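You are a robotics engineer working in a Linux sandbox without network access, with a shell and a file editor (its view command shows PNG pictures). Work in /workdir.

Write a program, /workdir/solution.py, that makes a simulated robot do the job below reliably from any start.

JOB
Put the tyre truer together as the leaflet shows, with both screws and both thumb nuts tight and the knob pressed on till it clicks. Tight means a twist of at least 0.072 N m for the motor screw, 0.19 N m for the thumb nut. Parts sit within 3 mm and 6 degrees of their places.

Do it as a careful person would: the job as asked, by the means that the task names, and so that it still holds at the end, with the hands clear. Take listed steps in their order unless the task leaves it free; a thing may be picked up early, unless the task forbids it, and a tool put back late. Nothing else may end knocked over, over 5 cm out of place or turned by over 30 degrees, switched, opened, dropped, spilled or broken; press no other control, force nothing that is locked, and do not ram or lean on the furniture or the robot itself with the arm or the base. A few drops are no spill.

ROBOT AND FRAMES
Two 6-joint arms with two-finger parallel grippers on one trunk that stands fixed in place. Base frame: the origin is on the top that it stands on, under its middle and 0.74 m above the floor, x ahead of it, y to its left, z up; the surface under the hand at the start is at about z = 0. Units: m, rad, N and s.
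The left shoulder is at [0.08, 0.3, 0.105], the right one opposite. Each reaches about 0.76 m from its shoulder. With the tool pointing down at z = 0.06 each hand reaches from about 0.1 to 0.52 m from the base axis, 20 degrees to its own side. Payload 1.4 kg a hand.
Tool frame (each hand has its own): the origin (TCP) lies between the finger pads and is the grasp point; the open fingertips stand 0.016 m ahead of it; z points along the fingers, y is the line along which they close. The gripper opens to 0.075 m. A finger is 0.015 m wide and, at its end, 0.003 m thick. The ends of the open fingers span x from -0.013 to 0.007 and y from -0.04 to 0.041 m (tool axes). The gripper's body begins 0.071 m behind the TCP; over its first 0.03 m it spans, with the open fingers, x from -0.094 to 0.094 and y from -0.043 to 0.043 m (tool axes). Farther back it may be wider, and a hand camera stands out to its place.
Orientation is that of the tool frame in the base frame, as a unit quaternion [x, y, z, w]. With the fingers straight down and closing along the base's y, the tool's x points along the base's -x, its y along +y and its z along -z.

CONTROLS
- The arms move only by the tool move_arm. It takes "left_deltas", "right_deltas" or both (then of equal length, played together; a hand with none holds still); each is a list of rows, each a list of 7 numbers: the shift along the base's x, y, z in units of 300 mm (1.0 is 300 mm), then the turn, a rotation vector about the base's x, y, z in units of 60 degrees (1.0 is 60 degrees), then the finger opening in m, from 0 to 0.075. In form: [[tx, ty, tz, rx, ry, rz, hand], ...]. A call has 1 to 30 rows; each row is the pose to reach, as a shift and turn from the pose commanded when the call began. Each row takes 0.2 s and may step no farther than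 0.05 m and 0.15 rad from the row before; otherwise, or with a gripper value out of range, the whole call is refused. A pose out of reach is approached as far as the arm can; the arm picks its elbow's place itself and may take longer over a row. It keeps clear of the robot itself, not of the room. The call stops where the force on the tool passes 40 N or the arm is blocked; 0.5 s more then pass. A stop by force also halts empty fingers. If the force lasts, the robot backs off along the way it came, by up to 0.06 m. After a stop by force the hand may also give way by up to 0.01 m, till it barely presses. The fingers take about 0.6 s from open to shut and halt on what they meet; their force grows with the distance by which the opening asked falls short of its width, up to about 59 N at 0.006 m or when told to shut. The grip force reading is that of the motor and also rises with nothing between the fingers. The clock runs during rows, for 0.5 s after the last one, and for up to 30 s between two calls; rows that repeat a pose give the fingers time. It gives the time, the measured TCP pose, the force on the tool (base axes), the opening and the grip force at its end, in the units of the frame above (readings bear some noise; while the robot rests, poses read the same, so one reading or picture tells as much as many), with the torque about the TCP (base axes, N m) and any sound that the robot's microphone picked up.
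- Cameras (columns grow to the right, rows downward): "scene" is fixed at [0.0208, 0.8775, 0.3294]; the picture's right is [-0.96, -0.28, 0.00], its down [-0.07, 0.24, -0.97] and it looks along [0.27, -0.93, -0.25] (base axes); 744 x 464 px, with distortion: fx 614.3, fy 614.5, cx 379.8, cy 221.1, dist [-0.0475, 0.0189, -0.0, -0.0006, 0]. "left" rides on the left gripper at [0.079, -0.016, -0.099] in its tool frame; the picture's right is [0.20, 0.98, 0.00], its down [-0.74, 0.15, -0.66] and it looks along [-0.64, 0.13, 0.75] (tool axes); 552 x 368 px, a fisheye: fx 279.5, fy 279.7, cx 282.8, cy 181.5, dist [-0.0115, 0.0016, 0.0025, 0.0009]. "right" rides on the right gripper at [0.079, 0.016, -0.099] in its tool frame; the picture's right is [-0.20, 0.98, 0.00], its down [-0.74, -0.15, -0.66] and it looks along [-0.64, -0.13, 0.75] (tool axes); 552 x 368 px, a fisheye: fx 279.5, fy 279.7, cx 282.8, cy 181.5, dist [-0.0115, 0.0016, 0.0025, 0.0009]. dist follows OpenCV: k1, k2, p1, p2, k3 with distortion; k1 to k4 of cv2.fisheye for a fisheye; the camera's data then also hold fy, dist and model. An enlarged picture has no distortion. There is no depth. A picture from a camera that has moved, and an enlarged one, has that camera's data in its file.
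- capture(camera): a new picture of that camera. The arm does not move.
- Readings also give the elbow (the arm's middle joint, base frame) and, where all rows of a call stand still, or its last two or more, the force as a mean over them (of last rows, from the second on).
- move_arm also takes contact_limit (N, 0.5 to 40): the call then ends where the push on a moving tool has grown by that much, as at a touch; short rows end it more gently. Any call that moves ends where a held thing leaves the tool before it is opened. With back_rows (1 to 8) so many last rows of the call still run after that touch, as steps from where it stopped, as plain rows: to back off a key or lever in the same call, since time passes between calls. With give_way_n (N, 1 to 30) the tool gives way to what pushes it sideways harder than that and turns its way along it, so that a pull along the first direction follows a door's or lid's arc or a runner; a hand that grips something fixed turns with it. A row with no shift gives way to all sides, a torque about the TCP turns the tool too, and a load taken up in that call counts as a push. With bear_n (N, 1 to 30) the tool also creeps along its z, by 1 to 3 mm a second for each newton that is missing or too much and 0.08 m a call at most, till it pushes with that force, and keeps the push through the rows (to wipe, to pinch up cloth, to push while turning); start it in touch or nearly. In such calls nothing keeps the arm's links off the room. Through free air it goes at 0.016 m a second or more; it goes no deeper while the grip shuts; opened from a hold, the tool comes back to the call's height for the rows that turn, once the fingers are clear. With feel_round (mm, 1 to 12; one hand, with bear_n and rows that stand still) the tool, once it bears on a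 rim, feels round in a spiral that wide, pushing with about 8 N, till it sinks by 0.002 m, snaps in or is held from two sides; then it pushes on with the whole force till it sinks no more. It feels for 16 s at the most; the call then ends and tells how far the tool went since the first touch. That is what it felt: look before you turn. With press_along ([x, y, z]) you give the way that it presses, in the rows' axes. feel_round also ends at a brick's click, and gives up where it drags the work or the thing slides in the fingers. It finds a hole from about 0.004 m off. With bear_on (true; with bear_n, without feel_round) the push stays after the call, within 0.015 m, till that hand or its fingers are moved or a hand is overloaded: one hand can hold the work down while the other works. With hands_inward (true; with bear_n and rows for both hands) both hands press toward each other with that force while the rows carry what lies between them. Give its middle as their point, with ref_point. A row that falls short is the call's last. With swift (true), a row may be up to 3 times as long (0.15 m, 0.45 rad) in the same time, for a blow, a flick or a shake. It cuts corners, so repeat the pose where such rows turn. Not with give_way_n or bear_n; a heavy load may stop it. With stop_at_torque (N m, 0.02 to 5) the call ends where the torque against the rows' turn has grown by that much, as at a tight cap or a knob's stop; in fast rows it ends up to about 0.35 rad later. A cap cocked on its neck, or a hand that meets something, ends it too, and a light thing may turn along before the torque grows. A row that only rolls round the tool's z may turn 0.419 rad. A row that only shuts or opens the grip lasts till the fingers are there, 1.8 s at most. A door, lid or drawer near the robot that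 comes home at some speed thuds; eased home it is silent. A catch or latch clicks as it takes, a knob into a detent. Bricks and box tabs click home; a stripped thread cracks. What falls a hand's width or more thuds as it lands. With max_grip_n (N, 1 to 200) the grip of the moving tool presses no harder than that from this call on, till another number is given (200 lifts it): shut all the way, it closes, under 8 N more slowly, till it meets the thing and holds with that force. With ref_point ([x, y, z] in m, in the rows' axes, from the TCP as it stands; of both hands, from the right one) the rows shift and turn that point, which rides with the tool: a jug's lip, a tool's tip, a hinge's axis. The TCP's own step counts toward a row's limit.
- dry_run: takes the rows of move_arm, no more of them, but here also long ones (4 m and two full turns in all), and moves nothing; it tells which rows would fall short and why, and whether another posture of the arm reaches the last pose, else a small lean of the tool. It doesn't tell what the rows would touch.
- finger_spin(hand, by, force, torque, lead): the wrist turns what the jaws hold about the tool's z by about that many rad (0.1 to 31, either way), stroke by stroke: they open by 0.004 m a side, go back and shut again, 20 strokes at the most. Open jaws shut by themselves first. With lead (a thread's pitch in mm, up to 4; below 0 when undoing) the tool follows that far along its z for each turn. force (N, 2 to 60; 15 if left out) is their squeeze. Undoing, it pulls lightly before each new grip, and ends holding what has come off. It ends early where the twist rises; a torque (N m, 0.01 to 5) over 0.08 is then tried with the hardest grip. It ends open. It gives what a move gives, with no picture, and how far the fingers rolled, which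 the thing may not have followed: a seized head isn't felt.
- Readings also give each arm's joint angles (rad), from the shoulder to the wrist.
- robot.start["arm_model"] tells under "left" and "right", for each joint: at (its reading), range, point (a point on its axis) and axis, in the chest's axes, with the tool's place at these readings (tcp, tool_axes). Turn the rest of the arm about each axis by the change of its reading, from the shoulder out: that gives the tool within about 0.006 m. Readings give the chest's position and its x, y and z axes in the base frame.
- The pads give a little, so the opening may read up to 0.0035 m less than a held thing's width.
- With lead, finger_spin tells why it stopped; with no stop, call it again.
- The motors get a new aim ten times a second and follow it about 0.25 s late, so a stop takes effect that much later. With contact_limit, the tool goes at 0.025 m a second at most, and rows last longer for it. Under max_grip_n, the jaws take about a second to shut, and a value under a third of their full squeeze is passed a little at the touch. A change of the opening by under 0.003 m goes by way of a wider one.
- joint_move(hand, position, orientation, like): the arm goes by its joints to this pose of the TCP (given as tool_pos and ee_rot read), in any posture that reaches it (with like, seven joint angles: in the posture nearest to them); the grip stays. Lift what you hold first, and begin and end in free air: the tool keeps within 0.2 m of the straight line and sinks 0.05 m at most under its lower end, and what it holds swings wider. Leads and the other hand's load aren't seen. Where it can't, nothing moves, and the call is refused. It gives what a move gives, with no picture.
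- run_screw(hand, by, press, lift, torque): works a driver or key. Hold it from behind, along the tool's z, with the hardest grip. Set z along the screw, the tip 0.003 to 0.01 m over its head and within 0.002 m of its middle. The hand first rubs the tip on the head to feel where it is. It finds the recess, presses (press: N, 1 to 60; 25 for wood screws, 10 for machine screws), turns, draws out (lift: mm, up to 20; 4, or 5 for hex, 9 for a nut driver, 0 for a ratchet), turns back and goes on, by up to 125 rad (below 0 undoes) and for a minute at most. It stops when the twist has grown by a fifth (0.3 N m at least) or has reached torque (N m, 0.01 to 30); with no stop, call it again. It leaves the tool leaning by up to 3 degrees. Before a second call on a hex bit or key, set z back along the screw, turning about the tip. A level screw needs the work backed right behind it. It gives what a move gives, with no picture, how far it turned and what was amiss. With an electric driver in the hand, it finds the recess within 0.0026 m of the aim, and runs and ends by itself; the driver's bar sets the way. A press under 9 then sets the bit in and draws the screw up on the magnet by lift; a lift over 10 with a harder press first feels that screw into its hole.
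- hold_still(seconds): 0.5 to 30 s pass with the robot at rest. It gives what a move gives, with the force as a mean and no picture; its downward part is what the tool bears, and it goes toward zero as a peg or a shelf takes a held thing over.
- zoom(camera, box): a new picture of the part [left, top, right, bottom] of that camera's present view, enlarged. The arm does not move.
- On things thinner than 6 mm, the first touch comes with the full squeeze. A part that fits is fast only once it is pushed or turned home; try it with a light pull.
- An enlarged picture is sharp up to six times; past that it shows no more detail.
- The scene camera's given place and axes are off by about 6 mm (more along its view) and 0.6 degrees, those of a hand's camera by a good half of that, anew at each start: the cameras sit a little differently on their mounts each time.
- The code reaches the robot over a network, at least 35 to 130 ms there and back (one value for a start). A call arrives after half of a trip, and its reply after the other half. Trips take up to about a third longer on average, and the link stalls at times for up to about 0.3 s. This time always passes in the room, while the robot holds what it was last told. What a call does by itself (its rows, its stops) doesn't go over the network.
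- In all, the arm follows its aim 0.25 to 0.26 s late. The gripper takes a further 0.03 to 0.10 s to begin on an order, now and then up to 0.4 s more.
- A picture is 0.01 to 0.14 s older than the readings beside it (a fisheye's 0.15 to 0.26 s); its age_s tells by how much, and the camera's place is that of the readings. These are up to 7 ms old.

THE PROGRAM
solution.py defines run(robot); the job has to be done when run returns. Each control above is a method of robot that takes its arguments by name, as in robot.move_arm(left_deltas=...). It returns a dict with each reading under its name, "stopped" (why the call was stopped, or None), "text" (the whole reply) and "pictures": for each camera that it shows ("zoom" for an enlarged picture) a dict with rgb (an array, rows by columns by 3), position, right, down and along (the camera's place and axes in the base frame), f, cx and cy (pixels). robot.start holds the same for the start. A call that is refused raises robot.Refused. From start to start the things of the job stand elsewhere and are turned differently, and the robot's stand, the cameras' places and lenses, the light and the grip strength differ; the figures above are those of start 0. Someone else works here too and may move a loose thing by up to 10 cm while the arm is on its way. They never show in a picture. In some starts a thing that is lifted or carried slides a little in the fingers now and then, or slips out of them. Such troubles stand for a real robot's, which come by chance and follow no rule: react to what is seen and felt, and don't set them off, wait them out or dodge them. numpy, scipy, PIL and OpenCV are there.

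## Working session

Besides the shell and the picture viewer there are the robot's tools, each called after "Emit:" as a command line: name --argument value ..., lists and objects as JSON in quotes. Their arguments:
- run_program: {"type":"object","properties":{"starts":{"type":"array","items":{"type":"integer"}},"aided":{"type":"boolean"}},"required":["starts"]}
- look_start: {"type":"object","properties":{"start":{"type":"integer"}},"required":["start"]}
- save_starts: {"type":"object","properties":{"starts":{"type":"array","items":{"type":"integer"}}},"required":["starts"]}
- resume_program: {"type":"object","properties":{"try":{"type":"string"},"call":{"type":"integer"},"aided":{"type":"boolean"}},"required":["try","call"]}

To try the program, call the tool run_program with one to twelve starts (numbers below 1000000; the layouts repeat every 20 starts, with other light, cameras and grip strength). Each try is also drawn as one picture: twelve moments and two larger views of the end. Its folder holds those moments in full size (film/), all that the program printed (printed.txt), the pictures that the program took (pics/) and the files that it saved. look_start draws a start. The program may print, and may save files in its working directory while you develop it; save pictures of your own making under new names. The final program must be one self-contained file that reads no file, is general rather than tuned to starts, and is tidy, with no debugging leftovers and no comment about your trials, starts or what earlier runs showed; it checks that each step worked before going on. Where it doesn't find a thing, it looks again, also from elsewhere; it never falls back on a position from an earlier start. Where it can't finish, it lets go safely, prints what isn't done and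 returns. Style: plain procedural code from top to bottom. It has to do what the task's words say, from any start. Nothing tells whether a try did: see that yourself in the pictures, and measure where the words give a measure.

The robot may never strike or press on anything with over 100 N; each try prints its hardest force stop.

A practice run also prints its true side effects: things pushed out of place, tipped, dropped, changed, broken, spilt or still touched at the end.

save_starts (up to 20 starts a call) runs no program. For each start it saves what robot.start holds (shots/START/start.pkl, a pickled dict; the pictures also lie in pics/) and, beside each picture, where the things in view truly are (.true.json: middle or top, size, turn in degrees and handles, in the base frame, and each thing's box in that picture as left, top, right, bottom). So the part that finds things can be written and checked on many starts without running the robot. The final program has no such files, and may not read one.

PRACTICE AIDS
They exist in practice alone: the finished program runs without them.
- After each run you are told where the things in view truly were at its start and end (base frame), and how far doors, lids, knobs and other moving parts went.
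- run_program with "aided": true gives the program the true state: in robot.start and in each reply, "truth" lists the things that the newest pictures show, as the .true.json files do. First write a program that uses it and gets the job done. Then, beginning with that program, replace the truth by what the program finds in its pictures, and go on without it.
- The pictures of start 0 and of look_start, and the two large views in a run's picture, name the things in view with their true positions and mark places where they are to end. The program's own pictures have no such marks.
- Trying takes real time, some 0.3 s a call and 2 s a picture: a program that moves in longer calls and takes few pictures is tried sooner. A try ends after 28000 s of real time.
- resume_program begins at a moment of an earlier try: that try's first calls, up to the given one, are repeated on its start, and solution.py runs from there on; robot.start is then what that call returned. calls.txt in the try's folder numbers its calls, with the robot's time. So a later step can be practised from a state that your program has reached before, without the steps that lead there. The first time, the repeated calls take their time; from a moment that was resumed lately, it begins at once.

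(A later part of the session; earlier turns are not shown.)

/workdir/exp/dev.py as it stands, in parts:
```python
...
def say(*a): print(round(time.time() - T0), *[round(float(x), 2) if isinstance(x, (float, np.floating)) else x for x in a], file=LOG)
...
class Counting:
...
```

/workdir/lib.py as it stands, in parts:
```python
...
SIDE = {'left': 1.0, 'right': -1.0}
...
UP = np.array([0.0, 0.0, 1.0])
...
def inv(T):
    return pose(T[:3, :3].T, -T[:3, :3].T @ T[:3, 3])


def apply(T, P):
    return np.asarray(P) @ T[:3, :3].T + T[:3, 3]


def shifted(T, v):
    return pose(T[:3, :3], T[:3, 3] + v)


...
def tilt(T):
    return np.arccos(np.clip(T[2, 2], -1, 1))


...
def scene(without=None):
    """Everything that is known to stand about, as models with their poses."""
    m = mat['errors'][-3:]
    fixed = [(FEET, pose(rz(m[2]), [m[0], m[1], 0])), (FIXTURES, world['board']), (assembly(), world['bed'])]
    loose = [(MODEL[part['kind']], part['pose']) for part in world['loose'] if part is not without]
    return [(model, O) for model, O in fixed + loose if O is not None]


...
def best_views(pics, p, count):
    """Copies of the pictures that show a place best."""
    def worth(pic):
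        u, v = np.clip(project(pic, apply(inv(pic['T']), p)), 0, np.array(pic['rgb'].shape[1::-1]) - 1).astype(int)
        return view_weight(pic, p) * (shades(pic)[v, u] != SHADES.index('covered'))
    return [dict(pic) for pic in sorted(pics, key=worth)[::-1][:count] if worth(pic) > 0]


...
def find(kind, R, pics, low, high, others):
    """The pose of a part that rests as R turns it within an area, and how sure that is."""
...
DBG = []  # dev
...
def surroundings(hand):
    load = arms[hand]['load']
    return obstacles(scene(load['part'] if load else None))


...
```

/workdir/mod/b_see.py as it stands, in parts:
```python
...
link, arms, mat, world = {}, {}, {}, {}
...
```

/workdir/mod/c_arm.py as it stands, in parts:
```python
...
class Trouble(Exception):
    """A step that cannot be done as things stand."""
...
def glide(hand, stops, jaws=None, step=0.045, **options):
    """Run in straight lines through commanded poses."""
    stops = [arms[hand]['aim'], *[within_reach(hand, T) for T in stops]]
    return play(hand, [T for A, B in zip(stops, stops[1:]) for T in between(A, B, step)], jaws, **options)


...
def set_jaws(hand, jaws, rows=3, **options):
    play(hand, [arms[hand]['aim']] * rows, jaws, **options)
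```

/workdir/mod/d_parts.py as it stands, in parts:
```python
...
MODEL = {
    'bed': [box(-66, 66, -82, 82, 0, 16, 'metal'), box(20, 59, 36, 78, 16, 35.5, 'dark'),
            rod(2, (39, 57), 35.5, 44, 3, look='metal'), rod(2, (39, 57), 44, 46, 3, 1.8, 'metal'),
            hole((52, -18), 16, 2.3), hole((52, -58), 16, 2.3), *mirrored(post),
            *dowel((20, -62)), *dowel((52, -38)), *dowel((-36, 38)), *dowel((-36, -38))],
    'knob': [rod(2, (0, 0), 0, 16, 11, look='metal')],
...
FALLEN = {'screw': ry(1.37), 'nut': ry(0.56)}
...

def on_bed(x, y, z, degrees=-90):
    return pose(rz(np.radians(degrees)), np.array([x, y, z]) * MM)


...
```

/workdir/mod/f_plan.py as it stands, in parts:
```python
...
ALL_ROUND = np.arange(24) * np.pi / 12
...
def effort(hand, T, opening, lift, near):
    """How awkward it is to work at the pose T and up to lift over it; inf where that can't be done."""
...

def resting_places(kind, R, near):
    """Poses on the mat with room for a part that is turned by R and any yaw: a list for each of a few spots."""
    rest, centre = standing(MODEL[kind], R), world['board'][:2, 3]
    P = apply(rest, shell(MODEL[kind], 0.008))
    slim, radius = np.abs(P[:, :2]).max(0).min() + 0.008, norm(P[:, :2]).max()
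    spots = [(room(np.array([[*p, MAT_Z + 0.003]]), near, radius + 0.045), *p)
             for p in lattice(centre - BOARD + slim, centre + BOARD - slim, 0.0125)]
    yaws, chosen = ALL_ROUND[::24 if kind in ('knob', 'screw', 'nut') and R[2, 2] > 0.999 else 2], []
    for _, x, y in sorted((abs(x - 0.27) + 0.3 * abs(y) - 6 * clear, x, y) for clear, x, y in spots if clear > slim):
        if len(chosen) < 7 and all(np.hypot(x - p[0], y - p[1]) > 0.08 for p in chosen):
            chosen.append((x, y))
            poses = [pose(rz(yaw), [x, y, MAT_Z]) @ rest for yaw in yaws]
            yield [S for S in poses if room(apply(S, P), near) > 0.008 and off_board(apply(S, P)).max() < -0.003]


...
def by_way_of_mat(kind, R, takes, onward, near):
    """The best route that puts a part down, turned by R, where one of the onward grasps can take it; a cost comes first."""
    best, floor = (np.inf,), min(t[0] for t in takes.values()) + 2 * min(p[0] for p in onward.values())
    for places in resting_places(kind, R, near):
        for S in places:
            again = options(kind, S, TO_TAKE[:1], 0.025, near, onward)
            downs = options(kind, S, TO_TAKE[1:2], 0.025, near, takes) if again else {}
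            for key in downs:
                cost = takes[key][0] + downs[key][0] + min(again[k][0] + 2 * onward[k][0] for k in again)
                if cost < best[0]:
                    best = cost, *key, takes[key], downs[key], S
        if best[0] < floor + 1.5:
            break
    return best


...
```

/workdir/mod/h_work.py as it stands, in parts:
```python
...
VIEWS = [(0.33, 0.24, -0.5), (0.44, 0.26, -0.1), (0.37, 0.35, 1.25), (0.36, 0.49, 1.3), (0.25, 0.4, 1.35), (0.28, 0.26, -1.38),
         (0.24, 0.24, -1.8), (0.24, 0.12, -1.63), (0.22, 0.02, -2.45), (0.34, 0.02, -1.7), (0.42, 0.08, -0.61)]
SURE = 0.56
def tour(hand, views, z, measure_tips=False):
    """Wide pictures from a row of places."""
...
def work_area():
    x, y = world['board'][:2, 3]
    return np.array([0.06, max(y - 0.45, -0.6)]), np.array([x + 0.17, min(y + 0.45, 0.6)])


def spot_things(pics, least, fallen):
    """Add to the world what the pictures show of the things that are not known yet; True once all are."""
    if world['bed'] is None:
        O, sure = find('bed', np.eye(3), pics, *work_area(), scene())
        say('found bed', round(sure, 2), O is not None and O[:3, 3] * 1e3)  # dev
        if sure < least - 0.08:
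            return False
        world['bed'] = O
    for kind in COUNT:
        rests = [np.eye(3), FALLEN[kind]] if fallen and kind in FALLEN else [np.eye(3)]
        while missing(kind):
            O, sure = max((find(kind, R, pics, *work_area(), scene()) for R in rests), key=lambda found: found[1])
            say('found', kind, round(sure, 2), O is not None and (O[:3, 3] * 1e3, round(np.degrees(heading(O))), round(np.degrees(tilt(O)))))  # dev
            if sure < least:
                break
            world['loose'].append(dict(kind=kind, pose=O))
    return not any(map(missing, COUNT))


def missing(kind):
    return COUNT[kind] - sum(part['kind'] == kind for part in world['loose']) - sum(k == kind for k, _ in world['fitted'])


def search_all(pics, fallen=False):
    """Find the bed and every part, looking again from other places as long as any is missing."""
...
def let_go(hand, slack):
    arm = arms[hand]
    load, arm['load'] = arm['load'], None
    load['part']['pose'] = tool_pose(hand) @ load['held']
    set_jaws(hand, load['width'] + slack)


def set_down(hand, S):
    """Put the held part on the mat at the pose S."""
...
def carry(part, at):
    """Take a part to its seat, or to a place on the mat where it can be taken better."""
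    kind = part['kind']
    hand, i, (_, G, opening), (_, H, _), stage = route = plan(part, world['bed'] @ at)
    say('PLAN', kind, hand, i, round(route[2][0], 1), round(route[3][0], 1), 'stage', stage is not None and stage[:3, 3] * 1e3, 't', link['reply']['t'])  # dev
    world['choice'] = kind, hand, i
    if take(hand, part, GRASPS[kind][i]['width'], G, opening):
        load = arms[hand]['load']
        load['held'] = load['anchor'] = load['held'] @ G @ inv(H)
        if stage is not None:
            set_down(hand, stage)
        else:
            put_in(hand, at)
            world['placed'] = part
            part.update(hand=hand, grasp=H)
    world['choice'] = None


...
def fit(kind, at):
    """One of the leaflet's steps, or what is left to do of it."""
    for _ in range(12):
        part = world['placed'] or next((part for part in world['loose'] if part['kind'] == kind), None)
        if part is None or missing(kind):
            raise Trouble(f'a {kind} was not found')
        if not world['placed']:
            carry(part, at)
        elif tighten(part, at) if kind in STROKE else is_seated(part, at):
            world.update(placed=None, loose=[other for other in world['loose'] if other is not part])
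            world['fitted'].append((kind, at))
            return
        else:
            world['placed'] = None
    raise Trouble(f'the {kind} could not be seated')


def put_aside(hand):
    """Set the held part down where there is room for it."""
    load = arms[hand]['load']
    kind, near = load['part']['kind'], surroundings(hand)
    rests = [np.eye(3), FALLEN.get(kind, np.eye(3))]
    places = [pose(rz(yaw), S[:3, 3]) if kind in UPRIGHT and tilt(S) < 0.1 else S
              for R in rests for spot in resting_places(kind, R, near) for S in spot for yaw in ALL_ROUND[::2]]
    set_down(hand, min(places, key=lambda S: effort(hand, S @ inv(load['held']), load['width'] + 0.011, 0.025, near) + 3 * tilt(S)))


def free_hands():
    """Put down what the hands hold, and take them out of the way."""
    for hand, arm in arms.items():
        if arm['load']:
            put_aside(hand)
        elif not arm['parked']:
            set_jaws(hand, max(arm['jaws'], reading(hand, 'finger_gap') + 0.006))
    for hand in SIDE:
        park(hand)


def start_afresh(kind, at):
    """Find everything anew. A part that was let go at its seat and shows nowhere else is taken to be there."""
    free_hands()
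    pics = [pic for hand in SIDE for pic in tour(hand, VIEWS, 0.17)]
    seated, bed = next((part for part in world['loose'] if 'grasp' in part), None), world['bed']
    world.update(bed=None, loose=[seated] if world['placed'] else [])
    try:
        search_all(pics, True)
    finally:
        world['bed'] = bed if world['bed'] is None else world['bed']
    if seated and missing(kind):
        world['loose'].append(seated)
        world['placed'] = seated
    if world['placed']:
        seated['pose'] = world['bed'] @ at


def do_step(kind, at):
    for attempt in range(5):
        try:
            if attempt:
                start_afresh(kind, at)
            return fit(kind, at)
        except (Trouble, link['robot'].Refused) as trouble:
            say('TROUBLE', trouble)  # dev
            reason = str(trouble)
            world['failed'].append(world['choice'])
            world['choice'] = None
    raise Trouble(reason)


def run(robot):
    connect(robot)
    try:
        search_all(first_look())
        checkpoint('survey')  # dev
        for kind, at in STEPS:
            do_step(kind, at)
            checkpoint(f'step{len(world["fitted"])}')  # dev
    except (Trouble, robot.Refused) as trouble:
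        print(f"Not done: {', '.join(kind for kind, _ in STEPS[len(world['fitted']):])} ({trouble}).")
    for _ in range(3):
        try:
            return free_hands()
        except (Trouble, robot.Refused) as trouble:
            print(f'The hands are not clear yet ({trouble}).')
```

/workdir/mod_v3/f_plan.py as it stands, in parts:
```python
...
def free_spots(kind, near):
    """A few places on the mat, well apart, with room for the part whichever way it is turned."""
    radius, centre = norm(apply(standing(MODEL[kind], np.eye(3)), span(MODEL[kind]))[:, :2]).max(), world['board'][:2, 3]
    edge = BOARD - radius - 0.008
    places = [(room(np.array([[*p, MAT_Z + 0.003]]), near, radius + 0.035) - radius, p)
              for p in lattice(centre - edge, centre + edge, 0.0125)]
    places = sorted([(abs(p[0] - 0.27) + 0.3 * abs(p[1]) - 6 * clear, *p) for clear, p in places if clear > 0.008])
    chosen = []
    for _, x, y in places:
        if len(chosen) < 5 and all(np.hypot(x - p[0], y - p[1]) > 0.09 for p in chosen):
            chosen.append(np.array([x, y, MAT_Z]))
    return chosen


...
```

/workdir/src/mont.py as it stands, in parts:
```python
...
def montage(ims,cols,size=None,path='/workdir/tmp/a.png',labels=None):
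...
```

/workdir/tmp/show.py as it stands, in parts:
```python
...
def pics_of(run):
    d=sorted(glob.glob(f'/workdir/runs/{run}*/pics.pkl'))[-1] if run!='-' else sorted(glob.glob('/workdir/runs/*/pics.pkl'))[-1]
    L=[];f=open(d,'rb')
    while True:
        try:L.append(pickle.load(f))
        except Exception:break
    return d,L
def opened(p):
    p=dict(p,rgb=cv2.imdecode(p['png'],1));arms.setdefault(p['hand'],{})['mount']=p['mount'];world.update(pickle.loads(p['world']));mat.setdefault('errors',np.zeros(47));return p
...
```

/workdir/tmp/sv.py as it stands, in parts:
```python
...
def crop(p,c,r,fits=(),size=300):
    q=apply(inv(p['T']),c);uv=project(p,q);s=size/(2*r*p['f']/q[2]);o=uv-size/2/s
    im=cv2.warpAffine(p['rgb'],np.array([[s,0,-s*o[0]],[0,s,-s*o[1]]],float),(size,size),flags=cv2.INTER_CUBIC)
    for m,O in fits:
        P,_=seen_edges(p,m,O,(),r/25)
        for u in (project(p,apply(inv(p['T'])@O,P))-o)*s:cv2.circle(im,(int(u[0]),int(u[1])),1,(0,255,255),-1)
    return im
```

```bash
cd /workdir; python - <<'E'
def sub(path,a,b):
    s=open(path).read(); assert s.count(a)==1,(path,a,s.count(a)); open(path,'w').write(s.replace(a,b))
def between(path,a,b,new):
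    s=open(path).read(); i=s.index(a); j=s.index(b,i) if b else len(s); open(path,'w').write(s[:i]+new+s[j:])
h='mod/h_work.py';f='mod/f_plan.py'
between(h,'def put_aside(','def free_hands(','''def put_aside(hand):
    """Set the held part down where there is room for it."""
    load = arms[hand]['load']
    kind, near = load['part']['kind'], surroundings(hand)
    places = [(effort(hand, S @ inv(load['held']), load['width'] + 0.011, 0.025, near) + 3 * tilt(S), S)
              for R in rests(kind) for spot in resting_places(kind, R, ALL_ROUND[::2], near) for S in spot]
    cost, S = min(places, key=lambda place: place[0], default=(np.inf, None))
    if cost == np.inf:
        raise Trouble(f'there is no room to put the {kind} down')
    set_down(hand, S)


''')
between(h,'def start_afresh(','def do_step(','''def start_afresh(at):
    """Find everything anew. A part that was let go at its seat and shows nowhere else gets a second look there."""
    free_hands()
    pics, released = [pic for hand in SIDE for pic in tour(hand, VIEWS, 0.17)], world['released']
    world.update(bed=None, released=None, loose=[world['placed']] if world['placed'] else [])
    if not spot_things(pics, SURE, True):
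        if released and missing(released['kind']):
            world['placed'] = released
            world['loose'].append(released)
        search_all(pics, True)
    if world['placed']:
        world['placed']['pose'] = world['bed'] @ at


''')
sub(h,"start_afresh(kind, at)\n            return","start_afresh(at)\n            return")
sub(h,"            world['placed'] = part\n            part.update","            world.update(placed=part, released=part)\n            part.update")
sub(h,"world.update(placed=None, loose=[other","world.update(placed=None, released=None, loose=[other")
sub('mod/c_arm.py',"placed=None,","placed=None, released=None,")
sub(h,"""        rests = [np.eye(3), FALLEN[kind]] if fallen and kind in FALLEN else [np.eye(3)]
        while missing(kind):
            O, sure = max((find(kind, R, pics, *work_area(), scene()) for R in rests), key=lambda found: found[1])
""","""        while missing(kind):
            O, sure = max((find(kind, R, pics, *work_area(), scene()) for R in rests(kind)[:1 + fallen]), key=lambda found: found[1])
""")
sub('mod/d_parts.py',"def on_bed(","def rests(kind):\n    return [np.eye(3), FALLEN[kind]] if kind in FALLEN else [np.eye(3)]\n\n\ndef on_bed(")
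sub(f,"def resting_places(kind, R, near):","def resting_places(kind, R, yaws, near):")
sub(f,"turned by R and any yaw: a list","turned by R and then by the yaws: a list")
sub(f,"    yaws, chosen = ALL_ROUND[::24 if kind in ('knob', 'screw', 'nut') and R[2, 2] > 0.999 else 2], []\n","    chosen = []\n")
sub(f,"    for places in resting_places(kind, R, near):","    yaws = [0] if kind in ('knob', 'screw', 'nut') and R[2, 2] == 1 else ALL_ROUND[::2]\n    for places in resting_places(kind, R, yaws, near):")
sub(h,"""    set_jaws(hand, load['width'] + slack)
""","""    set_jaws(hand, load['width'] + slack)
    glide(hand, [shifted(arm['aim'], UP * 0.012)])
""")
s=open('exp/dev.py').read()
s=s[:s.index('def run(robot):')]+'''final_run = run
main = final_run
def run(robot):
    try: main(Counting(robot))
    except Exception: say(traceback.format_exc())
    say('END t', link['reply']['t'], 'cpu', time.process_time())
'''
open('exp/dev.py','w').write(s)
E
python build.py; cd tmp; cat > ly.py <<'E'
from show import *
from sv import crop
import time
d,L=pics_of('033_start24');S=[p for p in L if p['tag'][:4] in('left','righ')];print(len(S))
s=pickle.load(open('/workdir/runs/033_start24/step3.pkl','rb'));arms.update(s['arms']);mat.update(s['mat'])
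ims=[]
for k in (22,44,66):
    P=[opened(p) for p in S[k:k+22]];P=[p for p in P if p['fixed']];world.update(s['world']);world['loose']=[p for p in world['loose'] if p['kind']!='screw'];world['fitted']=world['fitted'][:2] if k==22 else world['fitted']
    for R in rests('screw'):
        t=time.time();O,sure=find('screw',R,P,*work_area(),scene());print(k,O[:3,3]*1e3,np.degrees(tilt(O)),round(sure,2),lib.DBG[-4:] if 0 else np.round([x[1:] for x in DBG],2).tolist(),round(time.time()-t,1));DBG.clear()
    c=apply(O,[0,0,0.008]);ims+=[crop(p,c,0.02,[(MODEL['screw'],O)],300) for p in best_views(P,c,4)]
montage(ims,4,size=300)
E
python ly.py; tail -3 ../runs/033_start24/printed.txt
```

```text
220
22 [350.04  49.77   6.  ] 0.0 0.79 [[0.91, 0.67]] 1.0
22 [260.5   -4.87   8.3 ] 78.49521793295999 0.73 [[0.86, 0.6]] 0.8
44 [349.86  49.6    6.  ] 0.0 0.82 [[0.89, 0.75]] 0.7
44 [259.    -5.12   8.3 ] 78.49521793298743 0.78 [[0.86, 0.7]] 0.6
66 [349.88  49.64   6.  ] 0.0 0.78 [[0.89, 0.68]] 0.7
66 [260.44  -4.92   8.3 ] 78.4952179328955 0.75 [[0.87, 0.63]] 0.7
```

View /workdir/tmp/a.png

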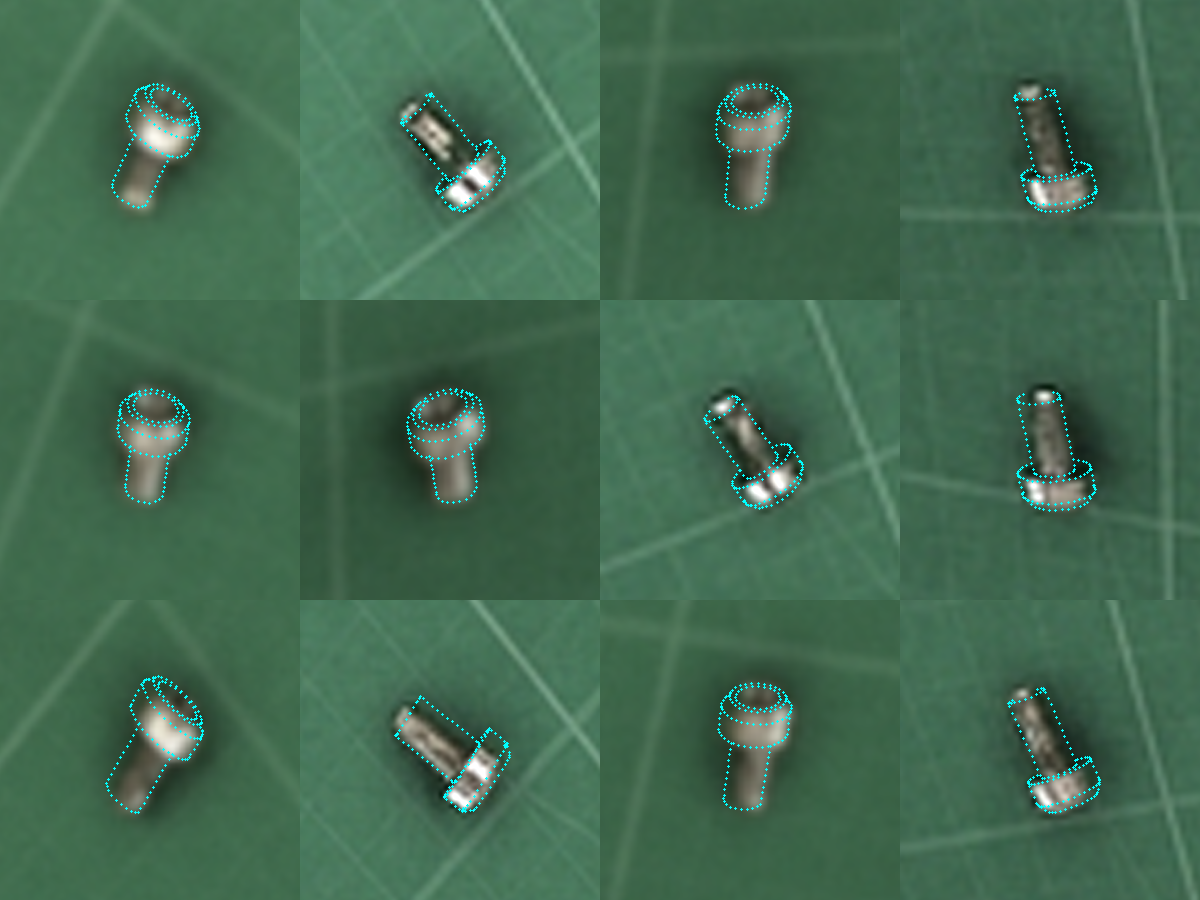

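```bash
cd /workdir; ls; wc -l mod/*.py; cat build.py; cat exp/dev.py
```

```text
build.py
data
exp
lib.py
mod
mod_v1
mod_v2
mod_v3
pics
runs
shots
solution.py
src
start0
tmp
  135 mod/a_geom.py
  348 mod/b_see.py
  242 mod/c_arm.py
   70 mod/d_parts.py
  258 mod/e_find.py
  189 mod/f_plan.py
  127 mod/g_move.py
  497 mod/h_work.py
 1866 total
import sys,glob
src=''.join(open(p).read() for p in sorted(glob.glob('/workdir/mod/*.py')))
open('/workdir/lib.py','w').write(src+'\ndef say(*a): pass\ndef keep(*a): pass\n')
if len(sys.argv)>1:
    for e in sys.argv[1:]: src+='\n\n'+open(e).read()
    open('/workdir/solution.py','w').write(src)
import pickle, time, traceback, os
np.set_printoptions(precision=2, suppress=True, linewidth=200)
LOG = open('log.txt', 'w', buffering=1)
PICF = open('pics.pkl', 'wb')
T0 = time.time()
NP = [0]
def say(*a): print(round(time.time() - T0), *[round(float(x), 2) if isinstance(x, (float, np.floating)) else x for x in a], file=LOG)
def keep(pic, tag, *fits):
    q = {k: v for k, v in pic.items() if k not in ('tone', 'shades', 'rgb')}
    q.update(png=cv2.imencode('.png', pic['rgb'])[1], tag=tag, fits=fits, mount=arms[pic['hand']]['mount'], world=pickle.dumps(world), n=NP[0])
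    pickle.dump(q, PICF); PICF.flush(); LOG.write(f'                                   pic {NP[0]} {tag}\n') if tag in ('lost',) else None; NP[0] += 1
class Counting:
    def __init__(self, robot): self.robot, self.n, self.start, self.Refused = robot, 0, robot.start, robot.Refused
    def __getattr__(self, name):
        def call(**k):
            self.n += 1; return getattr(self.robot, name)(**k)
        return call
def checkpoint(name):
    r = link['robot']; r.n += 0
    link['reply'] = r.hold_still(seconds=0.5)
    pickle.dump(dict(arms=arms, mat=mat, world=world), open(name + '.pkl', 'wb')); say('CHECKPOINT', name, 'call', r.n, 't', link['reply']['t'], 'pic', NP[0], 'cpu', time.process_time())
def restore(robot, path):
    link.update(robot=robot, reply=robot.start); s = pickle.load(open(path, 'rb')); arms.update(s['arms']); mat.update(s['mat']); world.update(s['world'])
final_run = run
main = final_run
def run(robot):
    try: main(Counting(robot))
    except Exception: say(traceback.format_exc())
    say('END t', link['reply']['t'], 'cpu', time.process_time())
```

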